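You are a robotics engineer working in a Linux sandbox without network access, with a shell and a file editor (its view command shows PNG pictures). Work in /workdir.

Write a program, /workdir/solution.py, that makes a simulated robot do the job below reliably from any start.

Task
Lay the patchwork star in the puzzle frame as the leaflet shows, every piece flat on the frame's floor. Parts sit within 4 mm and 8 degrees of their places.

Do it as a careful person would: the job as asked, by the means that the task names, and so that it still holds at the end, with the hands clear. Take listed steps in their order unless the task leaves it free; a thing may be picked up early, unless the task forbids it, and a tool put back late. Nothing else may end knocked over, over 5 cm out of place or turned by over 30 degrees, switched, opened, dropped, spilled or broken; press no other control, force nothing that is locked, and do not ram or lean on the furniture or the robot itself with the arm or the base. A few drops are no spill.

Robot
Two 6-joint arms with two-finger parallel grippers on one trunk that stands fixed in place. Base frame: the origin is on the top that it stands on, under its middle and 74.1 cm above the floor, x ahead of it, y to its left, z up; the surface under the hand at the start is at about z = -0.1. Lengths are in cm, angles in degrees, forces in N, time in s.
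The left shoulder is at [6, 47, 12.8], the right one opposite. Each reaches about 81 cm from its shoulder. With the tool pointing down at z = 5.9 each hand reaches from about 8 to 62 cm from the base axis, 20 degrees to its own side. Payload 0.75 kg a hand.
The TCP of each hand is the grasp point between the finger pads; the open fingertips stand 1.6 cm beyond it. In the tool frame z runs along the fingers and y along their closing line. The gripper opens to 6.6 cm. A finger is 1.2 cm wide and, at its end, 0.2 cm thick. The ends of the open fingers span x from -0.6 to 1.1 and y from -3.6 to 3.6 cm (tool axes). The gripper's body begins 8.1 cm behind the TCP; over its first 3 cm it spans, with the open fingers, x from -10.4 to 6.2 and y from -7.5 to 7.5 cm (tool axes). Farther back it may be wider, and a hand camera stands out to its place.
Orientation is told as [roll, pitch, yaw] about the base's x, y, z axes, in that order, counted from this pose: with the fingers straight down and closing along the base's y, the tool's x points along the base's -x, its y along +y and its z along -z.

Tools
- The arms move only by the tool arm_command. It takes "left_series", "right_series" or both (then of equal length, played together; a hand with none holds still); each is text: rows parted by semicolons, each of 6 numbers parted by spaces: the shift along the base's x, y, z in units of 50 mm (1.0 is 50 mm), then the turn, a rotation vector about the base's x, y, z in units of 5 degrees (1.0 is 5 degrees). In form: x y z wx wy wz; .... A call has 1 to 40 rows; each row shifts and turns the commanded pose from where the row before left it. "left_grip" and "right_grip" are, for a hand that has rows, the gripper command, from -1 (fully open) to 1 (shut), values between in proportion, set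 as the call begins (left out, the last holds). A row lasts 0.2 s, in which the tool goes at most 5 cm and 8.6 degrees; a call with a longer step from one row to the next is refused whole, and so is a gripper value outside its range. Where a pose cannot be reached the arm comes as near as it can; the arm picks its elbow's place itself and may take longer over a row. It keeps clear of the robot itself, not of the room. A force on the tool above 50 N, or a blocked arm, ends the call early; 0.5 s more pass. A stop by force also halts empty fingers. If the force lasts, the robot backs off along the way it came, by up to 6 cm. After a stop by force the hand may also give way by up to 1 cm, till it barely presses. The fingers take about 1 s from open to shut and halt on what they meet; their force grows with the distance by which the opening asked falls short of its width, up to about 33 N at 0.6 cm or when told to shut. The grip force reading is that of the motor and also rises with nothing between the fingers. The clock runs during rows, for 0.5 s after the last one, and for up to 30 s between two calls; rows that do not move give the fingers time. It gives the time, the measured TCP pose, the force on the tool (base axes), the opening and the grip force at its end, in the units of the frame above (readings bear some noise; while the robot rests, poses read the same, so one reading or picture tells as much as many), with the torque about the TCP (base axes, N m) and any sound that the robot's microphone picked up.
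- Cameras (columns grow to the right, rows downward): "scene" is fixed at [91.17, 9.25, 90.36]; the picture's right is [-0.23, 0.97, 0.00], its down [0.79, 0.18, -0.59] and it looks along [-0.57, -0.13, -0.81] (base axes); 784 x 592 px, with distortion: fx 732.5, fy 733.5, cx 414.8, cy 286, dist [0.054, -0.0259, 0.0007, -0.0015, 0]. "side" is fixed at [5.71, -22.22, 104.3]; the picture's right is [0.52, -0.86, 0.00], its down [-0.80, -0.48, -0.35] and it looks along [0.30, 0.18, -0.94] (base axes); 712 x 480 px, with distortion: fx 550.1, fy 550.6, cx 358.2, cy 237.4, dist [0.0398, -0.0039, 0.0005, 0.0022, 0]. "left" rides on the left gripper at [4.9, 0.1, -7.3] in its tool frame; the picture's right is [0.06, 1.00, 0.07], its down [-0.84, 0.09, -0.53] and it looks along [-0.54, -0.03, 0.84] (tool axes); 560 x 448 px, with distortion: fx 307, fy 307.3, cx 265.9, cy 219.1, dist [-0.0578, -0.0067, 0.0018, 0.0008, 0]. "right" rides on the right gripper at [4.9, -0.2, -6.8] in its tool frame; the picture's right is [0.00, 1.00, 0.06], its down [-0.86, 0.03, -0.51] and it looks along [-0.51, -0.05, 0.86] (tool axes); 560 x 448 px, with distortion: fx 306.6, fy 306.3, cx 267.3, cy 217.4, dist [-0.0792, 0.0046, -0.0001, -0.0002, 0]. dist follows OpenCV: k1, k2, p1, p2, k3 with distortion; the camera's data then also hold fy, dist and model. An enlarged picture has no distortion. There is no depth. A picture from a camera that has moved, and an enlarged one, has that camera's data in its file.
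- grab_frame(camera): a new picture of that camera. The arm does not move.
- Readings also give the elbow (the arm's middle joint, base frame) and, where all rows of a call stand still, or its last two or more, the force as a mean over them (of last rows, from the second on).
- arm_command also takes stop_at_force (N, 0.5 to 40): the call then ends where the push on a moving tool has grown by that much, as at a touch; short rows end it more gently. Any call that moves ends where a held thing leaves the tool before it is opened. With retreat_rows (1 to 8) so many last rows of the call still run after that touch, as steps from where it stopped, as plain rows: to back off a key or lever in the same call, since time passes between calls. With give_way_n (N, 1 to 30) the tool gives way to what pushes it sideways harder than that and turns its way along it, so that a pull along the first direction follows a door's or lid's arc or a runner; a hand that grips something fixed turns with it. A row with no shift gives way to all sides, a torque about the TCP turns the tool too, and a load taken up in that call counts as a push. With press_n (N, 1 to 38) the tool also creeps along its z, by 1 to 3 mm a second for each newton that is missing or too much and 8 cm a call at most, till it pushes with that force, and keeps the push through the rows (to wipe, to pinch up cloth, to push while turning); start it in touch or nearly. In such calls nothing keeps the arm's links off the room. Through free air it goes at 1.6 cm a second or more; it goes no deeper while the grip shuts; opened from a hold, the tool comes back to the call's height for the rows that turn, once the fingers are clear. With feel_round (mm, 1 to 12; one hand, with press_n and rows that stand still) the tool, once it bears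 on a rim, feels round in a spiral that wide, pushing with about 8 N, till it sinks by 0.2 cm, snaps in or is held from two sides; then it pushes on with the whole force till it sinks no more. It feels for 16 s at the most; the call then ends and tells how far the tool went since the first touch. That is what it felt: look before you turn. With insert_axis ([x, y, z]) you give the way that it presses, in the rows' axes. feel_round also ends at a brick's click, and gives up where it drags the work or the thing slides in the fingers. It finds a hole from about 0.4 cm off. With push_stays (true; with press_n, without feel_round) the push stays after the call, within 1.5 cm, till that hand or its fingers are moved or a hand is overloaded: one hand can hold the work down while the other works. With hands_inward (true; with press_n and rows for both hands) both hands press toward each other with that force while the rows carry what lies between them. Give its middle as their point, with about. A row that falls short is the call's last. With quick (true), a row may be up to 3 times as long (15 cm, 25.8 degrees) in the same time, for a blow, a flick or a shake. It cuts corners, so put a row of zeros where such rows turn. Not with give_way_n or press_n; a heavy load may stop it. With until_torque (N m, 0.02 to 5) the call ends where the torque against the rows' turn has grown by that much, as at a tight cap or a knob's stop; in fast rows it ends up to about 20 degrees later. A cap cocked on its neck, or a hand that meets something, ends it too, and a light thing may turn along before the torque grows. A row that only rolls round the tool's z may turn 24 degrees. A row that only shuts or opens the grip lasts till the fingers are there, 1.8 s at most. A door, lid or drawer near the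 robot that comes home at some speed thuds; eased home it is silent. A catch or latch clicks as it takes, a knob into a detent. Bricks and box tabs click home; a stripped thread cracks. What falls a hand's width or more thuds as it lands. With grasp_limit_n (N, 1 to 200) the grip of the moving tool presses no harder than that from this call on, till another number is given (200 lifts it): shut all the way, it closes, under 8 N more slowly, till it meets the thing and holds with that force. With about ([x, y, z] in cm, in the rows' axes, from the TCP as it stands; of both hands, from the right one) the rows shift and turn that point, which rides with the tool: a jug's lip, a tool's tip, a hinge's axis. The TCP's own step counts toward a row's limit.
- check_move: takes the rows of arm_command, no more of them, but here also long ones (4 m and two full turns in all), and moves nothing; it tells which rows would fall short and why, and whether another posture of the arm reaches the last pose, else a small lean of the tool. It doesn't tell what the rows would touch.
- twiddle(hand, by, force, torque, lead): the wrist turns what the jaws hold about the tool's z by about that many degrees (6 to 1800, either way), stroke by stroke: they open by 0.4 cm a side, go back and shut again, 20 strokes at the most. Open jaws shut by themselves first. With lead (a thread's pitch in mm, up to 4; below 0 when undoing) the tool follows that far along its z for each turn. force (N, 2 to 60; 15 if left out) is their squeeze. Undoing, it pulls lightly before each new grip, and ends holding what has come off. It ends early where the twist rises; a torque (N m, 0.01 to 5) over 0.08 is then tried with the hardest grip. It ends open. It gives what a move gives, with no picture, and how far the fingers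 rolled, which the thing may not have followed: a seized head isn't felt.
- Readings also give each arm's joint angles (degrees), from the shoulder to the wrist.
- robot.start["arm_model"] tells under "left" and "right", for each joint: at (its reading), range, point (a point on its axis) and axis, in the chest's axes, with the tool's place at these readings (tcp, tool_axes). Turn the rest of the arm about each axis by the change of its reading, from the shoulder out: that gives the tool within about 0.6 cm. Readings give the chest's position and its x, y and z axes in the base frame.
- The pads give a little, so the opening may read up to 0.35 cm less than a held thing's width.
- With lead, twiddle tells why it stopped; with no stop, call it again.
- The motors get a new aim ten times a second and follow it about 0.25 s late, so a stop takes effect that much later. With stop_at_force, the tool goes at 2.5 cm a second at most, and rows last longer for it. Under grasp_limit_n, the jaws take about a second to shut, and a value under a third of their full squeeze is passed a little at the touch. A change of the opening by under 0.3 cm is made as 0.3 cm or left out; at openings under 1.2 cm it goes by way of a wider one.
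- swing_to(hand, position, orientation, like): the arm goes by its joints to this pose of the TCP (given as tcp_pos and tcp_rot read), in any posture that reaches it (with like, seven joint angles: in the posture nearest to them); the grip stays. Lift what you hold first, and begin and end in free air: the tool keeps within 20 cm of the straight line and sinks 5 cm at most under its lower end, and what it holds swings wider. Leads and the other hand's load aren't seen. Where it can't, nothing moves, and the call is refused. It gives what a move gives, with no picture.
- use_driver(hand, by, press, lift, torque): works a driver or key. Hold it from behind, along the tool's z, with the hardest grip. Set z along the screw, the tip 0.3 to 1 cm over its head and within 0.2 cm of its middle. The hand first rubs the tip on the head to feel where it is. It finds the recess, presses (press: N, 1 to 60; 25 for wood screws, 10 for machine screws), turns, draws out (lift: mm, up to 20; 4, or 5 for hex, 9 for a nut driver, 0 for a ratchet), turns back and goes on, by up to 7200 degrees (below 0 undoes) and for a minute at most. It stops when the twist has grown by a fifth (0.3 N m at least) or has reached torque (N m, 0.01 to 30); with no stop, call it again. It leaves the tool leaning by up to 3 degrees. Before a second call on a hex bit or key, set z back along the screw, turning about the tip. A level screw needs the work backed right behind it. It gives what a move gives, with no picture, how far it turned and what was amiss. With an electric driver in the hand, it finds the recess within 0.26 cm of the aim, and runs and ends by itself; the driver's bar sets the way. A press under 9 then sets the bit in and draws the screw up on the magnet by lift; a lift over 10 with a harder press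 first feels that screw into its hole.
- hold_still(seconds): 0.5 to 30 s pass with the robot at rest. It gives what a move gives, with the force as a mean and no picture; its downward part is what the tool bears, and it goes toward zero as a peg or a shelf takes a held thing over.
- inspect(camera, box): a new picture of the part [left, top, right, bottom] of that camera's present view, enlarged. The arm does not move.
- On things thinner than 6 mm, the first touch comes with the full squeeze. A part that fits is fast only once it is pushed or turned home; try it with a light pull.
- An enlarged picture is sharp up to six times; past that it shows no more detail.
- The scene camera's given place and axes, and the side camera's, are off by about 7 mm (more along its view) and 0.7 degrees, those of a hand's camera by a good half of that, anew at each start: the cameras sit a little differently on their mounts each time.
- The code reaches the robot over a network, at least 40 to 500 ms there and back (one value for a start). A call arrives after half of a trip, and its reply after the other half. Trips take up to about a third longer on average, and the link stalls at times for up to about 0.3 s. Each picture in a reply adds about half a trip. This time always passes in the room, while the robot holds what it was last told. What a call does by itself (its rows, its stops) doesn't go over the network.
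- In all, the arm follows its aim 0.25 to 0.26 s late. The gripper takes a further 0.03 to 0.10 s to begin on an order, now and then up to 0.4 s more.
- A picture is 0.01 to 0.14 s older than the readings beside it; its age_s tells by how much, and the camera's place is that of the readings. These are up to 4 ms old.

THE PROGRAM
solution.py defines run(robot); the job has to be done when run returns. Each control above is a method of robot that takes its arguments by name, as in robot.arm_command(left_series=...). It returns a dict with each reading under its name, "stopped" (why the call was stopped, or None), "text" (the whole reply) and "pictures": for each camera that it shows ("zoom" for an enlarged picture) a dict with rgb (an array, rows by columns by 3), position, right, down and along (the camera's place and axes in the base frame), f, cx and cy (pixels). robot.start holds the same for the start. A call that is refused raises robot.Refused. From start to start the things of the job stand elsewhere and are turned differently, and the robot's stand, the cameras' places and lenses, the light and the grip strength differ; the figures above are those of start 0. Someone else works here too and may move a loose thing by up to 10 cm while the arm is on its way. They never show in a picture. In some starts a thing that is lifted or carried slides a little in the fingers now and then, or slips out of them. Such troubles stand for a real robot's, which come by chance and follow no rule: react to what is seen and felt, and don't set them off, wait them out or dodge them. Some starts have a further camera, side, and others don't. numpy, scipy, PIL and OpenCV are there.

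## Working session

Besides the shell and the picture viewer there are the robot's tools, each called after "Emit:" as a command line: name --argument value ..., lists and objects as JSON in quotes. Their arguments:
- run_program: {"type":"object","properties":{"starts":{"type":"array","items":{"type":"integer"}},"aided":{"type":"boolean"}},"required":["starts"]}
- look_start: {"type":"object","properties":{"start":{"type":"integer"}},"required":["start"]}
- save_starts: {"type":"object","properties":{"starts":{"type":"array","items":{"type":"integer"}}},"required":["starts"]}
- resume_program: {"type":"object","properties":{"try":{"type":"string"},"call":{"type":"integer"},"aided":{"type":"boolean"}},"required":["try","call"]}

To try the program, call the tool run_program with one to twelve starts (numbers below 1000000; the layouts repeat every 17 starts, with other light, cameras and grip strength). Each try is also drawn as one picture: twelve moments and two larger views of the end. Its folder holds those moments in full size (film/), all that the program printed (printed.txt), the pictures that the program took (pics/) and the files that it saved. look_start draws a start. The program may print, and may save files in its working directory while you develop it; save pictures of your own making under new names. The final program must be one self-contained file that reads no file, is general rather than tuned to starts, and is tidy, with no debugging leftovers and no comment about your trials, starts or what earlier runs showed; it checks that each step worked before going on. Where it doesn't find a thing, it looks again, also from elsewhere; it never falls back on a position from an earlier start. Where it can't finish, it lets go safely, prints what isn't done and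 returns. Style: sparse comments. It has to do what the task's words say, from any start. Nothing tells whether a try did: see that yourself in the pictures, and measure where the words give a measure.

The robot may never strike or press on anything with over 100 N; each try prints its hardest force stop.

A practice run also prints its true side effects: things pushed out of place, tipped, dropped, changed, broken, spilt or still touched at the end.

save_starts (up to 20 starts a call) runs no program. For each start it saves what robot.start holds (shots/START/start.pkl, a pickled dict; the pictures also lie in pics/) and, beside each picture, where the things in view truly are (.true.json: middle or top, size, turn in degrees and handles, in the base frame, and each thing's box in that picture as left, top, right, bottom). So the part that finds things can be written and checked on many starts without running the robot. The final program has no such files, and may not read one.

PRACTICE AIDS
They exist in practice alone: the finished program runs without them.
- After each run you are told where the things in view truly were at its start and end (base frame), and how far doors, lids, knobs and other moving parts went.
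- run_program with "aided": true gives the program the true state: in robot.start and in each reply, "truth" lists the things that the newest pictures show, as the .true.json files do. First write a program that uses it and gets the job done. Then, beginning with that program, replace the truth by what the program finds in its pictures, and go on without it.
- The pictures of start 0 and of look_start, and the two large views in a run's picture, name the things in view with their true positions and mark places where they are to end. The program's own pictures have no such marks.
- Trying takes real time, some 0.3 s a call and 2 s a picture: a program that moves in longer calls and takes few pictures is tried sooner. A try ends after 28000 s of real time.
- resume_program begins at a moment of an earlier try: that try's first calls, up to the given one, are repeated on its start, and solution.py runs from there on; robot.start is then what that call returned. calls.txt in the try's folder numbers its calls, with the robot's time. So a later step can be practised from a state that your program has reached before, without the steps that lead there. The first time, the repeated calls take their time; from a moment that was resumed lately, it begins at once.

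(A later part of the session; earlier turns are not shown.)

```bash
cd /workdir && cat src/e_scene.py src/f_plan.py
```

```text
class Scene:
    """The frame and the pieces as last seen. Each sight of the frame also calibrates the arm, by a Kalman filter
    whose state is both arms' errors, the frame's place and yaw, and the size of a cell."""

    def __init__(self, arms):
        self.arms = arms
        self.room = Room()
        self.cell = 4.5
        self.frame = None
        self.pieces = []
        self.lost_at = {}
        self.cov = np.diag(np.r_[Arm.ERRORS, Arm.ERRORS, 0, 0, 1.0, 0, 0.06] ** 2)
        self.sighted_from = {arm: arm.read for arm in arms}

    @property
    def table_z(self):
        return self.frame.pose[2, 3] - FRAME_HEIGHT * self.cell if self.frame else 0.0

    def place_of(self, slot, shift=np.zeros(3)):
        return self.frame.pose @ pose((slot.place[:3, 3] + shift) * self.cell, slot.place[:3, :3])

    def in_frame(self, place):
        return np.abs(apply(inverse(self.frame.pose), place[:3, 3])[:2]).max() < FRAME_OUTER * self.cell

    def frame_doubt(self, shift, yaw):
        return np.diag(np.r_[np.zeros(len(self.cov) - 5), shift, shift, 0, yaw * DEG, 0] ** 2)

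    def sight_frame(self, arm, view, guess=None):
        """Fits the frame and what lies in it, where it was or at a guess. False if the picture disagrees."""
        end = (self.arms.index(arm) + 1) * len(Arm.ERRORS)
        moved = step_between(self.sighted_from[arm], arm.read)
        keep, fresh = np.ones(len(self.cov)), np.zeros(len(self.cov))
        keep[end - 6:end] = np.exp(-0.03 - norm(moved[:3]) / 15 - norm(moved[3:]))
        fresh[end - 6:end] = Arm.PASSING ** 2
        cov = self.cov * np.outer(keep, keep) + np.diag(fresh * (1 - keep ** 2))
        frame = Body("frame", self.frame.pose if guess is None else guess)
        if guess is not None:
            cov += self.frame_doubt(3, 6)
        laid = {piece: Body(piece.kind, frame.pose @ inverse(self.frame.pose) @ piece.pose)
                for piece in self.pieces if self.in_frame(piece.pose)}

        tool, middle = arm.pose[:3, 3], frame.pose[:3, 3]
        slopes = np.zeros((6, len(cov)))
        slopes[:, end - len(Arm.ERRORS):end] = arm.effects(arm.read)
        slopes[:3, -5:] = -np.c_[np.eye(3), np.cross(UP, tool - middle), view.pose[:3, 3] - middle]
        slopes[5, -2] = -1
        doubt = slopes @ cov @ slopes.T
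        fitted = copy(view)
        spreads = {frame: np.zeros((6, 6))} | {body: spread_of(0.05, 0.01, 0.2, 1) for body in laid.values()}
        reach = (30, 12, 4) if np.trace(doubt) > 0.2 else (14, 4)
        edges, remaining = fit(fitted, spreads, [], self.cell, reach, np.linalg.cholesky(doubt), tool)
        good = np.concatenate([edge.good for edge in edges.values()])
        if good.sum() < 30 or max(good.mean(), edges[frame].support() * (edges[frame].sides_found() > 3)) < 0.65:
            return False
        if guess is not None and edges[frame].sides_found() < 5:
            return False

        gain = cov @ slopes.T @ np.linalg.inv(doubt)
        self.cov = cov - gain @ (doubt - remaining) @ gain.T
        into, cell = inverse(frame.pose), self.cell
        seen = into @ fitted.pose
        arm.errors[-6:] *= keep[end - 1]
        for _ in range(3):
            camera = frame.pose @ pose(seen[:3, 3] * self.cell / cell, seen[:3, :3])
            change = gain @ step_between(arm.pose, camera @ inverse(arm.camera.seat))
            for each, part in zip(self.arms, change[:-5].reshape(2, -1)):
                each.errors += part
            frame.pose = stepped(frame.pose, np.r_[change[-5:-2], UP * change[-2]])
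            self.cell *= 1 + change[-1]
        for piece, body in laid.items():
            piece.pose = frame.pose @ inverse(self.frame.pose) @ piece.pose
        self.frame, self.sighted_from[arm], view.pose = frame, arm.read, arm.pose @ arm.camera.seat
        return True

    def spot_frame(self, arm, view):
        """Looks for the frame anywhere in the picture."""
        if self.frame and self.sight_frame(arm, view):
            return True
        scales = (1,) if self.pieces else (0.92, 1, 1.08)
        for guess in frame_guesses(view, self.table_z + FRAME_HEIGHT * self.cell, self.cell, scales):
            if self.frame:
                before = yaw_of(self.frame.pose)
                guess = flat(*guess[:3, 3], before + wrap(yaw_of(guess) - before, np.pi / 2))
            if self.sight_frame(arm, view, guess):
                return True
        return False

    def resting_height(self, place):
        if self.in_frame(place):
            return self.frame.pose[2, 3] + (THICKNESS - FRAME_DEPTH) * self.cell
        return self.table_z + THICKNESS * self.cell + 0.3

    def around(self, piece):
        return [self.frame, *(other for other in self.pieces if other is not piece)]

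    def measure(self, view, piece):
        """The pose of a piece near where it is thought to be, lying flat if that fits the picture; else None."""
        guess, others = piece.pose, self.around(piece)
        level = flat(*guess[:2, 3], self.resting_height(guess), yaw_of(guess))
        spread = spread_of(0.5, 0.02, 0.2, 10) if self.in_frame(guess) else spread_of(0.5, 0.4, 0.8, 10)
        best = refit(view, piece.kind, level, others, self.cell, spread, 0.7)
        unmoved = self.in_frame(guess) and piece in self.pieces and norm(best.body.pose[:3, 3] - guess[:3, 3]) < 0.15
        for start, spread, doubt in ((level, spread, 1.5), (guess, spread_of(0.5, 0.5, 12, 10), 0.8)):
            if best.support() < (0.6 if unmoved else 0.85):
                other = refit(view, piece.kind, start, others, self.cell, spread, doubt)
                if other.support() > best.support() + 0.12:
                    best = other
        sure = best.support() > 0.6 if unmoved else best.support() > 0.72 and best.sides_found() > 2
        return best.body.pose if sure and best.share > 0.55 and coloured_right(view, best.body, self.cell) else None

    def visibility(self, view, piece):
        knob = apply(piece.pose, [UP * KNOB_HEIGHT * self.cell])
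        if view.slant(knob)[0] > 50 * DEG or not view.shows(knob)[0]:
            return 0
        return Edges(view, piece, [self.frame, *self.pieces], self.cell, 1).share

    def update(self, view, kinds=()):
        """Measures the pieces in plain sight, forgets those that are gone and looks for the missing ones.
        Returns the pieces that it saw."""
        seen = []
        for piece in list(self.pieces):
            distance, share = norm(piece.pose[:3, 3] - view.pose[:3, 3]), self.visibility(view, piece)
            if share < 0.55 or distance > 1.4 * piece.seen_from:
                continue
            found = self.measure(view, piece)
            if found is not None:
                piece.pose, piece.seen_from, piece.misses = found, distance, 0
                seen.append(piece)
            elif share > 0.7:
                piece.misses += 1 if coloured_right(view, piece, self.cell) else 2
            if piece.misses > 1:
                self.pieces.remove(piece)
                self.lost_at[piece.kind] = piece.pose[:3, 3]
        wanted = [kind for kind in COUNTS if kind in kinds or self.missing(kind)]
        for kind, guess in piece_guesses(view, self.table_z + 0.35 * self.cell, self.cell, wanted):
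            guess = pose(view.on_level(view.project(guess[None, :3, 3]), self.resting_height(guess))[0], guess[:3, :3])
            found = None if self.taken(guess) else self.measure(view, Body(kind, guess))
            if found is not None and not self.taken(found):
                seen.append(Body(kind, found, norm(found[:3, 3] - view.pose[:3, 3])))
                self.pieces.append(seen[-1])
        return seen

    def take_stock(self, views):
        """Finds the pieces and maps the room round those on which two views agree."""
        for view in views:
            self.update(view, COUNTS)
        sure = [piece for piece in self.pieces
                if sum(self.visibility(view, piece) > 0.55 and self.measure(view, piece) is not None for view in views) > 1]
        self.room.add(views, self.table_z, self.frame, sure, self.cell)
        self.pieces = [piece for piece in self.pieces if not self.room.rules_out(piece.pose)]

    def taken(self, place):
        """Whether something else is already where a piece seems to be."""
        x, y, z = apply(inverse(self.frame.pose), place[:3, 3]) / self.cell
        in_wall = FRAME_INNER - 0.2 < max(abs(x), abs(y)) < FRAME_OUTER + 0.2 and z < 0.12 - 0.2 * tilt_of(place)
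        return (in_wall or self.room.rules_out(place)
                or any(norm(piece.pose[:3, 3] - place[:3, 3]) < 0.4 * self.cell for piece in self.pieces))

    def missing(self, kind):
        return sum(piece.kind == kind for piece in self.pieces) < COUNTS[kind]

    def in_the_way(self, slot, piece):
        outline = Body(slot.kind, self.place_of(slot)).footprint(self.cell)
        return [other for other in self.pieces
                if other is not piece and gap_between(outline, other.footprint(self.cell)) < -0.3]

    def offset(self, piece, slot, shift=np.zeros(3)):
        """How far a piece is from its slot: across, in height, in tilt and in yaw."""
        local = inverse(self.place_of(slot, shift)) @ piece.pose
        return np.abs([norm(local[:2, 3]), local[2, 3], tilt_of(local), wrap(yaw_of(local), piece.period)])

    def nearly_in(self, piece, slot):
        return (self.offset(piece, slot) < (0.7, 0.3, 4 * DEG, 12 * DEG)).all()

    def occupant(self, slot):
        for piece in self.pieces:
            if piece.kind == slot.kind and (self.offset(piece, slot) < (0.34, 0.15, 2.5 * DEG, 5 * DEG)).all():
                return piece
        return None

    def clearance(self, piece):
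        """The gap between a piece and the place of the middle square."""
        return gap_between(piece.footprint(self.cell), Body("yellow", self.frame.pose).footprint(self.cell))

    def entry(self, slot):
        """Where a piece goes down on its way into the slot: amid the room that its neighbours leave."""
        steps = np.linspace(-1, 1, 9)
        trials = np.array(list(product(steps, steps, steps[::2])))
        places = self.place_of(slot, slot.outward + slot.offset) @ pose(trials * (0.12, 0.12, 0), about("z", trials[:, 2] * DEG))
        outlines = OUTLINES[slot.kind] * self.cell @ np.swapaxes(places[:, :2, :2], 1, 2) + places[:, None, :2, 3]
        gaps = np.full(len(trials), 0.5)
        for piece in self.pieces:
            gaps = np.minimum(gaps, gap_between(outlines, piece.footprint(self.cell)))
        return places[np.argmax(gaps - 0.03 * norm(trials) ** 2)]

    def home(self, slot):
        return self.place_of(slot, slot.outward) if slot.outward.any() else self.entry(slot)


YAWS = np.radians(np.arange(0, 360, 10))
LEANS = np.radians([0, -10, 10, -20, 20, -28, 30])
PAD = np.array([0.28, 0, 0.9])
GRIP_HEIGHT = 0.26
GRIP_OPENING = 2.5
GRIPPER_BODY = raised(rim_points(np.array([[-10.4, -7.5], [6.5, -7.5], [6.5, 7.5], [-10.4, 7.5]]), 0, 4), -8.1)
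Plan = namedtuple("Plan", "cost arm piece grip place slot")


class Planner:
    """Chooses arms, grips, viewpoints and paths."""

    def __init__(self, scene):
        self.scene, self.room = scene, scene.room

    def crowding(self, tools):
        body = GRIPPER_BODY @ np.swapaxes(tools[..., :3, :3], -1, -2) + tools[..., None, :3, 3]
        return 0.5 * np.maximum(self.room.intrusion(body) + 1, 0) ** 2

    def viewpoint(self, arm, target, distance, yaw, slant=0.0):
        """A tool pose that has the target in the free part of the picture."""
        axes = tool_axes(yaw + YAWS[:, None], np.radians(np.arange(-20, 51, 10)))
        rays = axes @ unit(np.array([-0.36, 0, 1]))
        tools = pose(target - distance * rays - axes @ arm.camera.seat[:3, 3], axes)
        cost = (arm.chain.strain(tools) + wrap(YAWS)[:, None] ** 2 + ((np.arccos(-rays[..., 2]) - slant) / 0.6) ** 2
                + self.crowding(tools) + np.maximum(self.scene.table_z + 9 - tools[..., 2, 3], 0) * 100)
        if cost.min() > 100 and distance < 60:
            return self.viewpoint(arm, target, distance + 5, yaw, slant)
        if np.isinf(cost.min()):
            raise Trouble("no view of that place is in reach")
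        return tools[np.unravel_index(cost.argmin(), cost.shape)]

    def path(self, arm, goal):
        """Readings that lead to the goal, bowed away from whatever stands near the way."""
        path = arm.chain.arc(arm.read, arm.reading_at(goal))
        bow = np.sin(np.pi * eased(len(path)))[:, None]
        options = []
        for shift in product((0, -4, 4, -9, 9), (0, -6, 6), (0, 8)):
            tools = shifted(path, bow * shift)
            options.append((self.crowding(tools).max() + np.minimum(arm.chain.strain(tools), 60).mean()
                            + 0.05 * norm(np.multiply(shift, (1, 1, 4))), tools))
        return min(options, key=itemgetter(0))[1]

    def grips(self):
        return pose(UP * GRIP_HEIGHT * self.scene.cell, tool_axes(YAWS[:, None], LEANS)) @ pose(-PAD)

    def awkwardness(self, arm, piece, tools):
        """The cost of tool poses that hold the piece at one place, from posture and from things close by."""
        cell, middle = self.scene.cell, tools.reshape(-1, 4, 4)[:, :3, 3].mean(0)
        cost = np.maximum(arm.chain.strain(tools), arm.chain.strain(shifted(tools, 6 * UP))) + self.crowding(tools)
        for other in self.scene.pieces:
            if other is not piece and norm(other.pose[:3, 3] - middle) < 6.5:
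                knob = apply(other.pose, UP * KNOB_HEIGHT * cell) - tools[..., :3, 3]
                x, y, z = np.einsum("...i,...ij->j...", knob, tools[..., :3, :3])
                depth = np.maximum(1.6 - z, 0)
                room = np.hypot(np.maximum(np.abs(x - PAD[0]) - 0.5 - 0.3 * depth, 0),
                                np.maximum(np.abs(y) - GRIP_OPENING / 2 - 0.15 - 0.41 * depth, 0))
                cost = cost + 12 * np.maximum(KNOB_RADIUS * cell + 0.7 - room, 0) ** 2
        return cost

    def grip_costs(self, arm, piece, place):
        return self.awkwardness(arm, piece, place @ self.grips()) + 0.2 * np.abs(LEANS / 0.35) + 0.4 * (LEANS / 0.35) ** 4

    def places(self, piece, slot):
        return [self.scene.place_of(slot) @ flat(0, 0, 0, yaw) for yaw in np.arange(0, 6, piece.period)]

    def stops(self, piece):
        """Free places for setting a piece down: on the bare table, or in the middle of the frame."""
        scene, cell = self.scene, self.scene.cell
        others = [other for other in scene.pieces if other is not piece]
        radius = norm(piece.outline).max() * cell
        spots = self.room.bare_spots([scene.frame, *others], cell, radius + 0.5)
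        stops = sorted(raised(spots, scene.table_z + THICKNESS * cell), key=lambda stop: abs(stop[1]) + 0.3 * abs(stop[0] - 25))
        middle = np.r_[scene.frame.pose[:2, 3], scene.resting_height(scene.frame.pose)]
        free = all(gap_between(circle(radius, 16) + middle[:2], other.footprint(cell)) > 0.7 for other in others)
        return stops[:60] + [middle] * free

    def direct(self, piece, slot):
        plans = []
        for arm in self.scene.arms:
            taking = self.grip_costs(arm, piece, piece.pose)
            for place in self.places(piece, slot):
                cost = taking + self.grip_costs(arm, piece, place)
                way = 0.01 * norm(place[:3, 3] - piece.pose[:3, 3]) + 0.05 * abs(wrap(yaw_of(place) - yaw_of(piece.pose)))
                plans.append(Plan(cost.min() + way, arm, piece, self.grips().reshape(-1, 4, 4)[cost.argmin()], place, slot))
        plan = min(plans, key=itemgetter(0))
        return plan._replace(cost=np.inf) if self.scene.in_the_way(slot, piece) else plan

    def by_way_of_a_stop(self, piece, slot):
        """A plan to set the piece down where it can be taken again, turned or by the other arm."""
        arms = self.scene.arms
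        turned = (np.arange(len(YAWS))[:, None] + np.arange(len(YAWS))) % len(YAWS)
        taking = {arm: self.grip_costs(arm, piece, piece.pose) for arm in arms}
        laying = {arm: np.min([self.grip_costs(arm, piece, place) for place in self.places(piece, slot)], 0) if slot else 0
                  for arm in arms}
        plans = [Plan(np.inf, None, piece, None, None, None)]
        for stop in self.stops(piece):
            there = {arm: self.grip_costs(arm, piece, pose(stop))[turned] for arm in arms}
            onward = np.min([(there[arm] + laying[arm]).min((1, 2)) for arm in arms], 0)
            way = 0.01 * (norm(stop - piece.pose[:3, 3]) + norm(stop - self.scene.frame.pose[:3, 3]))
            for arm in arms:
                cost = there[arm] + taking[arm] + onward[:, None, None]
                yaw, *grip = np.unravel_index(cost.argmin(), cost.shape)
                plans.append(Plan(cost.min() + way + 2, arm, piece, self.grips()[tuple(grip)], flat(*stop, YAWS[yaw]), None))
        return min(plans, key=itemgetter(0))

    def next_move(self, pieces, slots):
        """The easiest move of the best pairing of pieces and slots; a piece astray in the frame goes first."""
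        for piece, slot in product(pieces, slots):
            if self.scene.nearly_in(piece, slot) and not self.scene.in_the_way(slot, piece):
                pieces, slots = [piece], [slot]
        plans = [[self.direct(piece, slot) for slot in slots] for piece in pieces]
        pairs = zip(*linear_sum_assignment([[min(plan.cost, 5) for plan in row] for row in plans]))
        plan = min((plans[row][column] for row, column in pairs),
                   key=lambda plan: (not self.scene.in_frame(plan.piece.pose), plan.cost))
        blocking = self.scene.in_the_way(plan.slot, plan.piece)
        if blocking:
            plan = self.by_way_of_a_stop(max(blocking, key=lambda piece: piece.pose[2, 3]), None)
        elif plan.cost > 2.5:
            plan = min(plan, self.by_way_of_a_stop(plan.piece, plan.slot), key=itemgetter(0))
        if plan.cost > 40:
            raise Trouble(f"a {plan.piece.kind} piece or its place is out of reach")
        return plan

    def onward(self, plan, held, slots):
        """The plan made anew for a piece that is already in the fingers."""
        grip = inverse(held.pose)
        options = [(0, place, slot) for slot in slots if slot.kind == held.kind and not self.scene.in_the_way(slot, held)
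                   for place in self.places(held, slot)]
        options += [(4 + 0.01 * abs(stop[1]), flat(*stop, yaw), None) for stop in self.stops(held) for yaw in YAWS[::4]]
        plans = [Plan(cost + self.awkwardness(plan.arm, held, place @ grip), plan.arm, plan.piece, grip, place, slot)
                 for cost, place, slot in options]
        return min([plan._replace(cost=20, place=plan.piece.pose, slot=None), *plans], key=itemgetter(0))
```

```bash
cd /workdir && cat src/g_job.py
```

```text
class Job:
    CARRY = 4.2

    def __init__(self, robot):
        self.arms = [Arm(robot, "left"), Arm(robot, "right")]
        self.scene = Scene(self.arms)
        self.planner = Planner(self.scene)
        self.slots = []
        self.out = sorted(self.arms, key=lambda arm: -abs(arm.read[1, 3]))
        self.held = self.plan = None
        self.layings = Counter()
        self.setbacks = (Trouble, robot.Refused)

    def travel(self, arm, goal):
        """Takes the hand to a pose above the work, with the other arm out of the way."""
        self.park(but=arm)
        self.out = [arm]
        self.cross(arm, goal)

    def cross(self, arm, goal):
        level = self.scene.table_z + (1 + 0.55 * (self.held is not None)) * self.scene.cell + 3
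        if arm.pose[2, 3] < level - 0.5:
            arm.glide(shifted(arm.pose, UP * (level - arm.pose[2, 3])), 1.2)
        above = shifted(goal, UP * max(level - goal[2, 3], 0))
        arm.trace(self.planner.path(arm, above))
        if goal[2, 3] < level - 0.3:
            arm.glide(goal, 1.0)

    def park(self, but=None):
        for arm in [arm for arm in self.out if arm is not but]:
            self.cross(arm, pose(arm.chain.shoulder + (24, 0, 12), TOOL_DOWN))
            self.out.remove(arm)

    def aim_camera(self, arm, target, distance, yaw=None, slant=0.0):
        yaw = yaw_of(arm.pose[:3, :3] @ TOOL_DOWN) if yaw is None else yaw
        self.travel(arm, self.planner.viewpoint(arm, np.asarray(target, float), distance, yaw, slant))

    def look_at(self, arm, *where):
        self.aim_camera(arm, *where)
        return self.sight_held(arm) if self.held else arm.look()

    def sweep(self, arm, yaw, distance):
        """Takes the camera over the arm's half of the table, stop by stop."""
        side = np.sign(arm.chain.shoulder[1])
        for x, y in ((22, 52), (42, 52), (42, 33), (22, 33), (22, 14), (42, 14), (34, -3)):
            self.aim_camera(arm, (x, side * y, 0), distance, side * yaw)
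            yield arm.picture(), arm.read

    def find_frame(self, arm):
        """Looks for the frame where it was, then all round that place."""
        last = self.scene.frame.pose[:3, 3] if self.scene.frame else np.array([34.0, 0, 2])
        for index, (x, y) in enumerate(((0, 0), (0, -9), (9, 0), (0, 9), (-9, 0), (0, -20), (0, 20))):
            heading = np.arctan2(*(last - arm.chain.shoulder)[1::-1]) + 0.8 * (-1) ** index
            if self.scene.spot_frame(arm, self.look_at(arm, last + (x, y, 0), 30, heading if index else None)):
                return
        raise Trouble("the frame is not to be seen")

    def calibrate(self, arm, views):
        for distance, turn_by in views:
            middle = self.scene.frame.pose[:3, 3]
            heading = np.arctan2(*(middle - arm.chain.shoulder)[1::-1])
            if not self.scene.spot_frame(arm, self.look_at(arm, middle, distance, heading + turn_by * DEG, 20 * DEG)):
                self.find_frame(arm)

    def read_leaflet(self, arm):
        middle = self.scene.frame.pose[:3, 3]
        for (x, y), distance in product(((24, -8), (24, 6), (24, -22), (32, -8), (14, -8)), (28, 20)):
            self.slots = read_leaflet(self.look_at(arm, middle + (x, y, 6), distance, 0.0, 55 * DEG))
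            if self.slots:
                return
        raise Trouble("the leaflet could not be read")

    def prepare(self):
        pictures = []
        for arm in self.arms:
            taken, readings = zip(*self.sweep(arm, -90 * DEG, 36))
            arm.camera = HandCamera(taken, readings, arm.opening)
            pictures += [(arm, picture) for picture in taken]
            self.find_frame(arm)
            self.calibrate(arm, ((27, -70), (38, 0), (27, 80)))
        self.scene.take_stock([arm.view_of(picture) for arm, picture in pictures])
        self.read_leaflet(self.arms[-1])
        for arm in self.arms[::-1]:
            self.calibrate(arm, ((17, 30), (17, -120)))

    def survey(self, arm, target, *how):
        """Looks at a place and brings the scene up to date. Returns the pieces seen."""
        view = self.look_at(arm, target, *how)
        if self.scene.in_frame(pose(target)) and not self.scene.sight_frame(arm, view):
            raise Trouble("the frame is not where it was")
        return self.scene.update(view)

    def search(self, kind):
        """Looks for a missing piece where it was last, then over the whole table."""
        scene = self.scene
        place = scene.lost_at.get(kind, scene.frame.pose[:3, 3])
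        arms = sorted(self.arms, key=lambda arm: norm(arm.chain.shoulder - place) - 20 * (arm in self.out))
        for distance, yaw in ((27, None), (27, 90 * DEG), (27, -90 * DEG), (19, 0), (19, 180 * DEG)):
            self.survey(arms[0], place, distance, yaw)
            if not scene.missing(kind):
                return
        for yaw, arm in product((0, 70 * DEG), arms):
            for picture, _ in self.sweep(arm, yaw, 28):
                scene.update(arm.view_of(picture))
                if not scene.missing(kind):
                    return
        raise Trouble(f"a {kind} piece is not to be found")

    def approach(self):
        """Plans a move and looks closely at its piece, until plan and picture agree. None if no move is left."""
        scene, seen, looker = self.scene, [], None
        for attempt in range(8):
            slots = self.due_slots()
            if not slots:
                return None
            if scene.missing(slots[0].kind):
                self.search(slots[0].kind)
                continue
            laid = [scene.occupant(slot) for slot in self.slots if slot not in slots]
            plan = self.planner.next_move([p for p in scene.pieces if p.kind == slots[0].kind and p not in laid], slots)
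            if plan.arm is looker and plan.piece in seen:
                return plan
            looker, plan.piece.seen_from = plan.arm, np.inf
            yaw = yaw_of((plan.piece.pose @ plan.grip)[:3, :3] @ TOOL_DOWN) + max(attempt - 2, 0)
            seen = self.survey(looker, plan.piece.pose[:3, 3], 19, yaw, 15 * DEG)
        raise Trouble("no piece shows clearly enough to be taken")

    def take(self, plan):
        arm, piece, scene = plan.arm, plan.piece, self.scene
        self.travel(arm, piece.pose @ shifted(plan.grip, 3.3 * UP))
        arm.grip(GRIP_OPENING)
        for _ in range(3):
            before = piece.pose
            self.sight_piece(arm, piece, spread_of(0.3, 0.3, 0.5 + tilt_of(before) / DEG / 3, 2))
            arm.settle(piece.pose @ shifted(plan.grip, 2.2 * UP), within(0.15, 0.4, 1.5, 1.5))
            if norm(piece.pose[:3, 3] - before[:3, 3]) < 0.3:
                break
        arm.settle(piece.pose @ plan.grip, within(0.13, 0.13, 1.2, 1.5), 8)
        if arm.amiss(piece.pose @ plan.grip, within(0.35, 0.4, 5, 10)).any():
            raise Trouble("the fingers did not get round the knob")
        arm.grip(0)
        if abs(arm.opening - 2 * KNOB_RADIUS * scene.cell) > 0.5:
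            raise Trouble("the fingers missed the knob")
        self.sight_piece(arm, piece, spread_of(0.2, 0.05, 1, 3))
        scene.pieces.remove(piece)
        self.held = Body(piece.kind, inverse(arm.pose) @ piece.pose)

    def sight_piece(self, arm, piece, spread):
        edges = refit(arm.look(), piece.kind, piece.pose, self.scene.around(piece), self.scene.cell, spread, 2 * spread[0, 0])
        if edges.support() < 0.6 or edges.sides_found() < 2:
            raise Trouble("the piece is not where it was")
        piece.pose = edges.body.pose

    def sight_held(self, arm):
        """Measures how the piece sits in the fingers. Returns the view of everything else."""
        view, cell, held = arm.look(), self.scene.cell, self.held
        edges = refit(view, held.kind, arm.pose @ held.pose, [], cell, spread_of(0.05, 0.03, 0.5, 1), 0.2)
        for tilt, yaw in product(np.radians([0, -20, 20]), np.radians([0, -25, 25])):
            if edges.support() < 0.8:
                guess = arm.pose @ pose(PAD, about("y", tilt)) @ pose(-PAD) @ held.pose @ flat(0, 0, 0, yaw)
                slid = refit(view, held.kind, guess, [], cell, spread_of(0.2, 0.3, 6, 8), 0.9)
                between_pads = abs(apply(inverse(arm.pose) @ slid.body.pose, UP * GRIP_HEIGHT * cell)[1]) < 0.15
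                if between_pads and slid.support() > edges.support() + 0.1:
                    edges = slid
        if edges.support() < 0.5 or arm.opening < 0.5:
            raise Trouble("the piece is not in the fingers as it was")
        held.pose = inverse(arm.pose) @ edges.body.pose
        view.cover(edges.body, cell)
        return view

    def sight_work(self, arm):
        if not self.scene.sight_frame(arm, self.sight_held(arm)):
            raise Trouble("the frame is not where it was")

    def goal(self, height, home=False):
        """The tool's pose that has the held piece at this height over where it goes down, or over its home."""
        place, slot = self.plan.place, self.plan.slot
        if slot:
            aim = self.scene.home(slot) if home else self.scene.entry(slot)
            yaw = yaw_of(place) - yaw_of(aim)
            place = aim @ flat(0, 0, 0, yaw - wrap(yaw, self.held.period))
        return shifted(place, height * UP) @ inverse(self.held.pose)

    def lay(self):
        """Lowers the piece clear of its neighbours, then slides it home just above the frame's floor."""
        arm, slot = self.plan.arm, self.plan.slot
        if arm.amiss(self.goal(0, home=True), within(0.9, 0.4, 5, 14)).any():
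            self.travel(arm, self.goal(self.CARRY))
            self.sight_work(arm)
            arm.settle(self.goal(self.CARRY - 0.6), within(0.2, 0.4, 1.5, 1))
            arm.glide(self.goal(THICKNESS * self.scene.cell + 0.8))
            self.sight_work(arm)
            self.lower(arm, tight=not slot.offset.any())
        if slot.offset.any():
            arm.settle(self.goal(0.17, home=True), within(0.07, 0.13, 1.5, 0.7), 8)
        arm.settle(self.goal(0.1, home=True), within(0.25, 0.16, 3, 3), 3)
        self.layings[slot] += 1
        self.release(arm)

    def lower(self, arm, tight):
        """Takes the piece down past its neighbours' edges; lifts and aims it anew if it comes to rest on one."""
        rim, exact = THICKNESS * self.scene.cell, 0.05 if tight else 0.1
        for _ in range(6):
            arm.settle(self.goal(rim + (0.2 if tight else 0.3)), within(exact, 0.13, 0.9, 0.6), 20)
            arm.inch(self.goal(rim - 0.25), within(exact, 0.15, 1.2, 0.5))
            arm.settle(self.goal(0.25), within(0.15, 0.18, 1.5, 0.8), 4)
            if tight:
                self.sight_work(arm)
            piece = arm.pose @ self.held.pose
            heights = apply(piece, raised(self.held.outline) * self.scene.cell)[:, 2] - self.scene.resting_height(piece)
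            if heights.mean() < 0.6 * rim and heights.max() < rim - 0.15:
                return
            arm.settle(self.goal(rim + 0.5), within(0.2, 0.2, 1.5, 1), 5)
            self.sight_work(arm)
        raise Trouble("the piece does not go down into its place")

    def set_down(self):
        arm = self.plan.arm
        self.travel(arm, self.goal(self.CARRY))
        if self.scene.in_frame(self.plan.place):
            self.sight_work(arm)
        else:
            with suppress(Trouble):
                self.sight_held(arm)
        arm.glide(self.goal(1.5))
        arm.glide(self.goal(0.5))
        arm.settle(self.goal(0.05), within(0.3, 0.12, 2, 3), 3)
        self.release(arm)

    def let_go(self, arm):
        arm.grip(max(GRIP_OPENING, min(arm.opening + 1, Arm.OPEN)))
        above = shifted(arm.pose, 3.3 * UP)
        arm.glide(above)
        arm.settle(above, within(1, 1, 5, 5), 3)
        arm.grip(Arm.OPEN)

    def release(self, arm):
        """Lets go, backs off and looks at how the piece lies."""
        piece, self.held = Body(self.held.kind, arm.pose @ self.held.pose), None
        self.scene.pieces.append(piece)
        self.scene.cov += self.scene.frame_doubt(0.1, 0.5)
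        self.let_go(arm)
        self.survey(arm, piece.pose[:3, 3], 18, None, 15 * DEG)

    def due_slots(self):
        """The open slots of the leaflet's present step, with those whose piece crowds the empty middle."""
        scene, slots = self.scene, []
        for slot in self.slots:
            piece = scene.occupant(slot)
            if not piece or (self.layings[slot] < 3 and not scene.occupant(self.slots[-1])
                             and scene.clearance(piece) < 0.09):
                slots.append(slot)
        return [slot for slot in slots if slot.kind == slots[0].kind]

    def inspect(self):
        """Looks the star over closely. True if every piece was seen in its place."""
        scene, arm = self.scene, self.out[-1]
        unseen = [scene.occupant(slot) for slot in self.slots]
        for piece in unseen:
            piece.seen_from = np.inf
        for index in range(10):
            target = 0.7 * unseen[0].pose[:3, 3] + 0.3 * scene.frame.pose[:3, 3]
            seen = self.survey(arm, target, 19, index * 100 * DEG, 10 * DEG)
            unseen = [piece for piece in unseen if piece not in seen]
            if self.due_slots() or not unseen:
                return not self.due_slots()
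        raise Trouble("not every piece could be checked")

    def recover(self, in_a_row):
        """Takes stock after a setback: what is in the fingers, and where the frame is."""
        arm = self.out[-1]
        if self.held:
            arm.grip(0)
        if self.held and arm.opening < 0.5:
            self.scene.lost_at[self.held.kind] = np.r_[arm.pose[:2, 3], self.scene.resting_height(arm.pose)]
            self.held = None
        if self.held and in_a_row > 2:
            self.plan = self.plan._replace(place=self.plan.piece.pose, slot=None)
            return
        if not self.held:
            self.let_go(arm)
        self.find_frame(arm)
        if self.held:
            self.plan = self.planner.onward(self.plan, self.held, self.due_slots())

    def build(self):
        in_a_row = 0
        for _ in range(70):
            try:
                if in_a_row:
                    self.recover(in_a_row)
                if not self.held:
                    self.plan = self.approach()
                    if self.plan:
                        self.take(self.plan)
                    elif self.inspect():
                        return
                if self.held:
                    (self.lay if self.plan.slot else self.set_down)()
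                in_a_row = 0
            except self.setbacks:
                in_a_row += 1
                if in_a_row > 5:
                    raise
        raise Trouble("the pieces do not stay in their places")

    def withdraw(self):
        """Puts back what is still in the fingers and takes the hands away."""
        if self.held:
            self.plan = self.plan._replace(place=self.plan.piece.pose, slot=None)
            with suppress(*self.setbacks):
                self.set_down()
        for _ in range(2):
            with suppress(*self.setbacks):
                for arm in self.out:
                    if arm.opening < Arm.OPEN - 1:
                        self.let_go(arm)
                self.park()


def run(robot):
    job = Job(robot)
    try:
        job.prepare()
        job.build()
        print("The star is laid.")
    except job.setbacks as trouble:
        unlaid = Counter(slot.kind for slot in job.slots if not job.scene.occupant(slot)) if job.slots else COUNTS
        print(f"Not finished: {trouble}. Pieces not in place: {dict(unlaid)}.")
    finally:
        job.withdraw()
```

```bash
cd /workdir && ls dev && cat dev/build.sh dev/trace_tail.py dev/hooks.py dev/show.py dev/prep.py dev/colstat.py dev/replay.py dev/summ.py
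```

```text
__pycache__
an1.py
an2.py
an3.py
an4.py
an5.py
an6.py
an7.py
base.py
bias.py
build.sh
colors.py
colstat.py
ed.py
fing.py
hooks.py
kin.py
load.py
montage.py
plansim.py
prep.py
replay.py
sheet.py
show.py
summ.py
trace_tail.py
wind.py
#!/bin/bash
# build.sh [final] | build.sh dev "extra python"
cd /workdir
cat src/*.py > solution.py
if [ "$1" != final ]; then
python - "$2" <<'PY'
import sys
t=open('/workdir/dev/trace_tail.py').read().replace("exec(open('/workdir/dev/hooks.py').read())",open('/workdir/dev/hooks.py').read())
open('/workdir/solution.py','a').write(t+sys.argv[1]+'\n')
PY
fi
python -c "import solution" && wc -l solution.py; rm -rf __pycache__


# ---- development tail ----
import pickle as _pk, time as _tm, traceback as _tb, os as _os
np.set_printoptions(precision=2, suppress=True, linewidth=200)
_KIND={'puzzle frame':'frame','large square':'yellow','small square':'green','large triangle':'white','red triangle':'red','blue triangle':'blue'}
class _Rec:
    def __init__(s, robot):
        s.r=robot; s.start=robot.start; s.Refused=robot.Refused; s.calls=[]; s.t=0; s.truth=robot.start.get('truth')
    def __getattr__(s, name):
        def f(**kw):
            try: r=getattr(s.r,name)(**kw)
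            except s.Refused as e:
                s.calls.append((name,kw,str(e))); raise
            q=dict(r); q['pictures']={c:{k:v for k,v in p.items() if k!='rgb'} for c,p in r.get('pictures',{}).items()}
            s.calls.append((name,kw,q)); s.t=r.get('t',s.t)
            if name=='grab_frame': s.truth=r.get('truth')
            else: s.last=r
            return r
        return f
_G={}
def _log(*a):
    r=_G['rec']; print('[%d %.0fs]'%(len(r.calls),r.t),*a,file=_G['out'],flush=True)
def _hook(cls,name,before=None,after=None):
    f=getattr(cls,name)
    def g(s,*a,**k):
        m=before(s,*a,**k) if before else None
        r=f(s,*a,**k)
        if after: after(s,m,r,*a,**k)
        return r
    setattr(cls,name,g)
def _pp(p): return '(%.2f %.2f %.2f y%.0f t%.1f)'%(*p[:3,3],yaw_of(p)/DEG,tilt_of(p)/DEG)
def _tbody(t):
    k=_KIND[t['name']]; z0,z1=t['foot_top_z']; P=flat(*t['centre'][:2],z1 if k=='frame' else z0+(z1-z0)*THICKNESS/(THICKNESS+KNOB_HEIGHT),t['yaw']*DEG)
    if 'tri' in t['name']: P=P@pose([-t['size'][0]/6,-t['size'][0]/6,0])
    b=Body(k,P); b.tilt=t['tilt']; return b
def _vs(b):
    T=[_tbody(t) for t in _G['rec'].truth or [] if _KIND.get(t['name'])==b.kind]
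    if not T: return ''
    t=min(T,key=lambda t:norm(t.pose[:3,3]-b.pose[:3,3]))
    return 'vs truth %s %.1f tilt %s'%(b.pose[:3,3]-t.pose[:3,3],wrap(yaw_of(b.pose)-yaw_of(t.pose),b.period)/DEG,t.tilt)
exec(open('/workdir/dev/hooks.py').read())
_run=run
def run(robot, out='trace.txt', save=True):
    rec=_G['rec']=_Rec(robot); _G['out']=open(out,'w'); t0=_tm.time(); c0=_tm.process_time()
    try: _run(rec)
    except Exception as e:
        _log(_tb.format_exc()); print('CRASH',repr(e))
    finally:
        _log('real %.0f cpu %.0f pics %d'%(_tm.time()-t0,_tm.process_time()-c0,sum(c[0]=='grab_frame' for c in rec.calls)))
        if save: _pk.dump((robot.start,rec.calls),open('rec.pkl','wb'))
def _d(s): return np.r_[s[:3]*10,s[3:]/DEG].round(1)
_hook(Job,'__init__',after=lambda s,*a:_G.update(job=s))
_hook(Trouble,'__init__',before=lambda s,*a:_log('TROUBLE',*a))
_fit=fit
def fit(view,*a,**k):
    r=_fit(view,*a,**k); _G['fit']=(view,r[0]); return r
def _ed():
    e=_G['fit'][1]; g=np.concatenate([x.good for x in e.values()]); f=next(iter(e.values()))
    return 'sup %.2f n%d sides %d all %.2f n%d'%(f.support(),f.count,f.sides_found(),g.mean() if len(g) else 0,len(g))
_hook(Scene,'sight_frame',before=lambda s,arm,*a:inverse(s.frame.pose)@arm.pose if s.frame else None,
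      after=lambda s,m,r,arm,view,guess=None:_log('  frame',arm.side[0],'guess' if guess is not None else '',r,_ed(),*((_d(step_between(m,inverse(s.frame.pose)@arm.pose)) if m is not None else '','cell %.3f'%s.cell,_pp(s.frame.pose)) if r else ())))
def _prep(s,*a):
    for arm in s.arms: _log(arm.side,'seat',arm.camera.seat[:3,3]-arm.camera.told_seat[:3,3],arm.camera.grey,arm.errors[:6]/DEG)
    r=_G['rec']; r.truth=r.start.get('truth')
    _log('cell',s.scene.cell,r.truth and r.truth[0]['size'][0]/2/FRAME_OUTER,_vs(s.scene.frame),'first',s.slots[8].kind,'pieces',len(s.scene.pieces))
    for p in s.scene.pieces: _log('   ',p.kind,_pp(p.pose),_vs(p))
_hook(Job,'prepare',after=_prep)
def _take(s,p):
    g=p.grip[:3,:3]@TOOL_DOWN
    _log('TAKE',p.piece.kind,p.arm.side,_pp(p.piece.pose),'->',_pp(p.place),'slot',s.slots.index(p.slot) if p.slot else None,'cost %.2f yaw %.0f lean %.0f'%(p.cost,yaw_of(g)/DEG,np.arcsin(g[2,0])/DEG),_vs(p.piece))
def _knob(s): return 'knob %s axis %s'%(((apply(s.held.pose,UP*GRIP_HEIGHT*s.scene.cell)-PAD)*10).round(1),(s.held.pose[:2,2]/DEG).round(1))
_hook(Job,'take',before=_take,after=lambda s,m,r,p:_log('  held',p.arm.opening,_knob(s)))
_hook(Job,'sight_piece',before=lambda s,arm,p,*a:p.pose,after=lambda s,m,r,arm,p,*a:_log('  piece',_ed(),_d(step_between(m,p.pose))))
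_hook(Job,'sight_held',before=lambda s,*a:s.held.pose,after=lambda s,m,r,*a:_log('  inhand',_ed(),_d(step_between(m,s.held.pose)),_knob(s)))
_hook(Arm,'settle',before=lambda s,*a:len(_G['rec'].calls),after=lambda s,m,r,goal,*a:_log('    settle',r,len(_G['rec'].calls)-m,_d(step_between(s.pose,goal)),_G['rec'].last[s.side+'_wrist_force']))
def _rel(s,m,r,*a):
    sc=s.scene; P=[p for p in sc.pieces if p.kind==m[0]]
    if not P: return _log('LAID lost')
    p=min(P,key=lambda p:norm(p.pose[:3,3]-m[1][:3,3])); sl=min([x for x in s.slots if x.kind==p.kind],key=lambda x:sc.offset(p,x)[0])
    _log('LAID',p.kind,'moved',_d(step_between(m[1],p.pose)),'off',sc.offset(p,sl)*[10,10,1/DEG,1/DEG],'from aim %.1f'%(sc.offset(p,sl,sl.outward)[0]*10),'clear %.1f'%(sc.clearance(p)*10),'open',sum(not sc.occupant(x) for x in s.slots),'known',len(sc.pieces),_vs(p),'frame',_vs(sc.frame))
_hook(Job,'release',before=lambda s,arm,*a:(s.held.kind,arm.pose@s.held.pose),after=_rel)

_hook(Job,'recover',before=lambda s,n:_log('RECOVER',n,s.held and s.held.kind))
_hook(Job,'search',before=lambda s,k:_log('SEARCH',k,s.scene.lost_at.get(k)))
def _hole(s): return 10*min([gap_between(Body(s.held.kind,s.scene.entry(s.plan.slot)).footprint(s.scene.cell),p.footprint(s.scene.cell)) for p in s.scene.pieces])
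_hook(Job,'lower',before=lambda s,arm,tight:_log('  HOLE %.1f'%_hole(s)) if tight else _log('  gap %.1f'%_hole(s)))
_hook(Arm,'settle',before=lambda s,g,t,n=0:_log('BLOCKED') if n==5 else None)
_hook(Scene,'update',before=lambda s,*a:list(s.pieces),after=lambda s,m,r,*a:[_log('  GONE' if p in m else '  NEW',p.kind,_pp(p.pose)) for p in set(m)^set(s.pieces) if _G['job'].slots])
def _insp(s,m,r):
    _log('INSPECT',r,[None if not s.scene.occupant(x) else round(float(10*s.scene.offset(s.scene.occupant(x),x)[0]),1) for x in s.slots])
_hook(Job,'inspect',after=_insp)
def _end(s,*a):
    rec=_G['rec']
    if not rec.start.get('truth'): return
    T=[_tbody(t) for t in rec.grab_frame(camera='scene')['truth'] if t['name'] in _KIND]
    sc=Scene(s.arms); sc.frame=[t for t in T if t.kind=='frame'][0]; sc.cell=[t for t in rec.truth if t['name']=='puzzle frame'][0]['size'][0]/2/FRAME_OUTER
    O=np.array([min([sc.offset(t,x)*[10,10,0,1/DEG]+[0,0,t.tilt,0] for x in s.slots if x.kind==t.kind],key=lambda o:o[0]) for t in T if t.kind!='frame'])
    _log('TRUTH',len(O),O[:,0].round(1),'max',O.max(0)); print('truth max',O.max(0))
_hook(Job,'withdraw',after=_end)
"""show.py RUN call [call ...] : draws the fits made on the pictures of those calls"""
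import sys
from replay import *
from sheet import sheet
def collect(run,calls,g=None):
    g=g or program(run); old=g['fit']; got={}
    def fit(view,spreads,others,cell,*a,**k):
        r=old(view,spreads,others,cell,*a,**k); i=g['fake'].i
        if i in calls:
            if i not in got: got[i]=np.clip(view.rgb,0,255).astype(np.uint8).copy()
            im=got[i]; m=(view.clear>0.5).astype(np.uint8); im[(m-cv2.erode(m,np.ones((3,3))))>0]=(255,0,255)
            for b,e in r[0].items():
                if e.count:
                    for p,ok in zip(view.project(g['apply'](b.pose,e.local*cell)),e.good):
                        cv2.circle(im,tuple(int(v) for v in np.round(p*16)),12,(0,255,255) if ok else (255,0,0),-1,cv2.LINE_AA,4)
        return r
    g['fit']=fit; replay(run,max(calls),g); ims=[]
    for c in calls:
        im=got[c] if c in got else next(iter(g['fake'].reply(c-1)['pictures'].values()))['rgb']
        cv2.putText(im,str(c),(5,440),0,.6,(255,255,0),1,cv2.LINE_AA); ims.append(im)
    return g,ims
def room_image(job):
    r=job.planner.room; im=np.zeros(r.table.shape+(3,),np.uint8); im[r.depth<-1]=(70,70,70); im[r.low]=(140,140,140); im[r.table]=(0,170,0); im[r.depth>0]//=2; im[r.depth>0,0]+=90
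    for b in [job.scene.frame]+job.scene.pieces:
        cv2.polylines(im,[((b.footprint(job.scene.cell)-r.grid.low)/r.grid.step)[:,::-1].astype(np.int32)],True,(255,255,255))
    out=np.zeros((448,560,3),np.uint8); out[:im.shape[0],:im.shape[1]]=im[::-1,::-1]; return out
if __name__=='__main__':
    calls=[int(c) for c in sys.argv[2:] if c.isdigit()]; g,ims=collect(sys.argv[1],calls,program() if 'new' in sys.argv else None)
    if 'room' in sys.argv: ims.append(room_image(g['_G']['job']))
    sheet(ims,'../tmp/a.png',cols=min(3,len(ims)) if len(ims)!=4 else 2,scale=1 if len(ims)>2 else 1.4)
import sys,glob
from replay import *
from show import room_image
from sheet import sheet
ims=[]
for d in sorted(glob.glob(f'/workdir/runs/{sys.argv[1]}*')):
    run=d.split('/')[-1]; g=program(); S=g['Scene']
    def b(s): raise End()
    g['Job'].build=b; g['Job'].withdraw=lambda s:None
    old=g['read_leaflet']
    def rl(v):
        r=old(v); im=v.rgb.astype(np.uint8).copy(); cv2.putText(im,run+' '+(r[8].kind if r else 'none'),(5,440),0,.8,(255,255,0),2)
        if 'leaf' in sys.argv: ims.append(im)
        return r
    g['read_leaflet']=rl
    replay(run,None,g)
    print(run,g['Counter'](p.kind for p in g['_G']['job'].scene.pieces)==g['COUNTS'])
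    if 'room' in sys.argv: ims.append(room_image(g['_G']['job']))
if ims: sheet(ims,'../tmp/a.png',cols=4,scale=0.75)
import sys,glob
from replay import *
out={}
for d in sorted(glob.glob(f'/workdir/runs/{sys.argv[1]}*')):
    run=d.split('/')[-1]; g=program(run); old=g['looks_right']; R=[]
    def lr(view,e,cell):
        ok=old(view,e,cell); b=e.body
        if e.share>=0.55 and e.support()>=0.7 and e.sides_found()>=3:
            row=[g['fake'].i,b.kind,ok,e.support(),e.share,b.pose,view.slant(b.pose[:3,3]),view.grey]
            for pts in (g['raised'](g['rim_points'](b.outline*0.75,0,8)),g['raised'](g['circle'](0.069),0.42*0.85),g['raised'](g['rim_points'](b.outline,0.12,8,0.1),-0.1)):
                p=g['apply'](b.pose,pts*cell); p=p[view.shows(p)]
                row.append(view.colours(g['sample'](view.rgb,view.project(p))) if len(p) else np.zeros((0,3)))
            R.append(row)
        return ok
    g['looks_right']=lr; replay(run,None,g); out[run]=R
pickle.dump(out,open(f'/workdir/tmp/col{sys.argv[1]}.pkl','wb'))
"""replay(run, stop) re-runs a recorded try offline up to call `stop`; returns the program's globals."""
import glob,pickle,cv2,numpy as np
class End(BaseException): pass
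class Fake:
    class Refused(Exception): pass
    def __init__(s,run,stop=None):
        s.dir=f'/workdir/runs/{run}'; s.start,s.calls=pickle.load(open(s.dir+'/rec.pkl','rb')); s.i=0; s.stop=stop or len(s.calls)
        files=sorted([f for f in glob.glob(s.dir+'/pics/*.png') if '/000_' not in f],key=lambda f:int(f.split('/')[-1].split('_')[0]))
        idx=[i for i,c in enumerate(s.calls) if isinstance(c[2],dict) and c[2]['pictures']]
        s.files=dict(zip(idx,files)); s.complete=len(idx)==len(files)
    def reply(s,i):
        r=dict(s.calls[i][2]); r['pictures']={c:dict(p,rgb=cv2.imdecode(p['png'],1) if 'png' in p else cv2.imread(s.files[i])[...,::-1].copy()) for c,p in r['pictures'].items()}; return r
    def __getattr__(s,name):
        def f(**kw):
            if s.i>=s.stop: raise End()
            c=s.calls[s.i]; s.i+=1
            if c[0]!=name: print('diverged at',s.i); raise End()
            if isinstance(c[2],str): raise s.Refused(c[2])
            return s.reply(s.i-1)
        return f
def program(run=None):
    f=f'/workdir/runs/{run}/solution.py' if run else '/workdir/solution.py'
    g={}; exec(compile(open(f).read(),f,'exec'),g); return g
def replay(run,stop=None,g=None):
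    g=g or program(run); g['fake']=Fake(run,stop)
    try: g['run'](g['fake'],'/workdir/tmp/trace.txt',False)
    except End: pass
    return g
import sys,glob,re,pickle,numpy as np
for d in sorted(glob.glob(f'/workdir/runs/{sys.argv[1]}*')):
    L=open(d+'/trace.txt').read().splitlines(); T=[l for l in L if ' TAKE ' in l]
    s,c=pickle.load(open(d+'/rec.pkl','rb')); F=[(max(np.linalg.norm(x[2][a+'_wrist_force']) for a in('left','right')),i+1) for i,x in enumerate(c) if isinstance(x[2],dict) and 'left_wrist_force' in x[2]]
    sup=lambda k:min([(float(re.search(r'all ([\d.]+)',l)[1]),l[1:l.index(' ')]) for l in L if f']   {k} ' in l] or [0])
    print('==',d.split('/')[-1],'takes',len(T),'relays',sum('slot None' in l for l in T),'maxcost',max([float(re.search(r'cost ([\d.]+)',l)[1]) for l in T] or [0]),'F %.0f@%d'%max(F),'minsup',sup('piece'),sup('inhand'),sup('frame'),*[l[l.index('first'):] for l in L if 's] cell' in l],L[-1])
    for l in L:
        if re.search(r'\] +(TROUBLE|SEARCH|GONE|NEW|Traceback|TIPPED)',l): print('  ',l[:125])
        if 'INSPECT' in l: print('  ',l[:l.index('[',5)],'max',max([float(x) for x in re.findall(r'\d\.\d',l[l.index('[',5):])]),*[x[x.index('HOLE'):] for x in L if 'HOLE' in x])
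```

```bash
cd /workdir && ls runs/017_start9 | head -20; ls runs/017_start9/pics | wc -l; du -sh runs; nproc; free -g; df -h /workdir | tail -1
```

```text
calls.txt
film
film.png
pics
printed.txt
rec.pkl
solution.py
trace.txt
464
1.7G	runs
2
               total        used        free      shared  buff/cache   available
Mem:               3           0           3           0           0           3
Swap:              0           0           0
/dev/vda        252G  3.2G   78G   4% /
```

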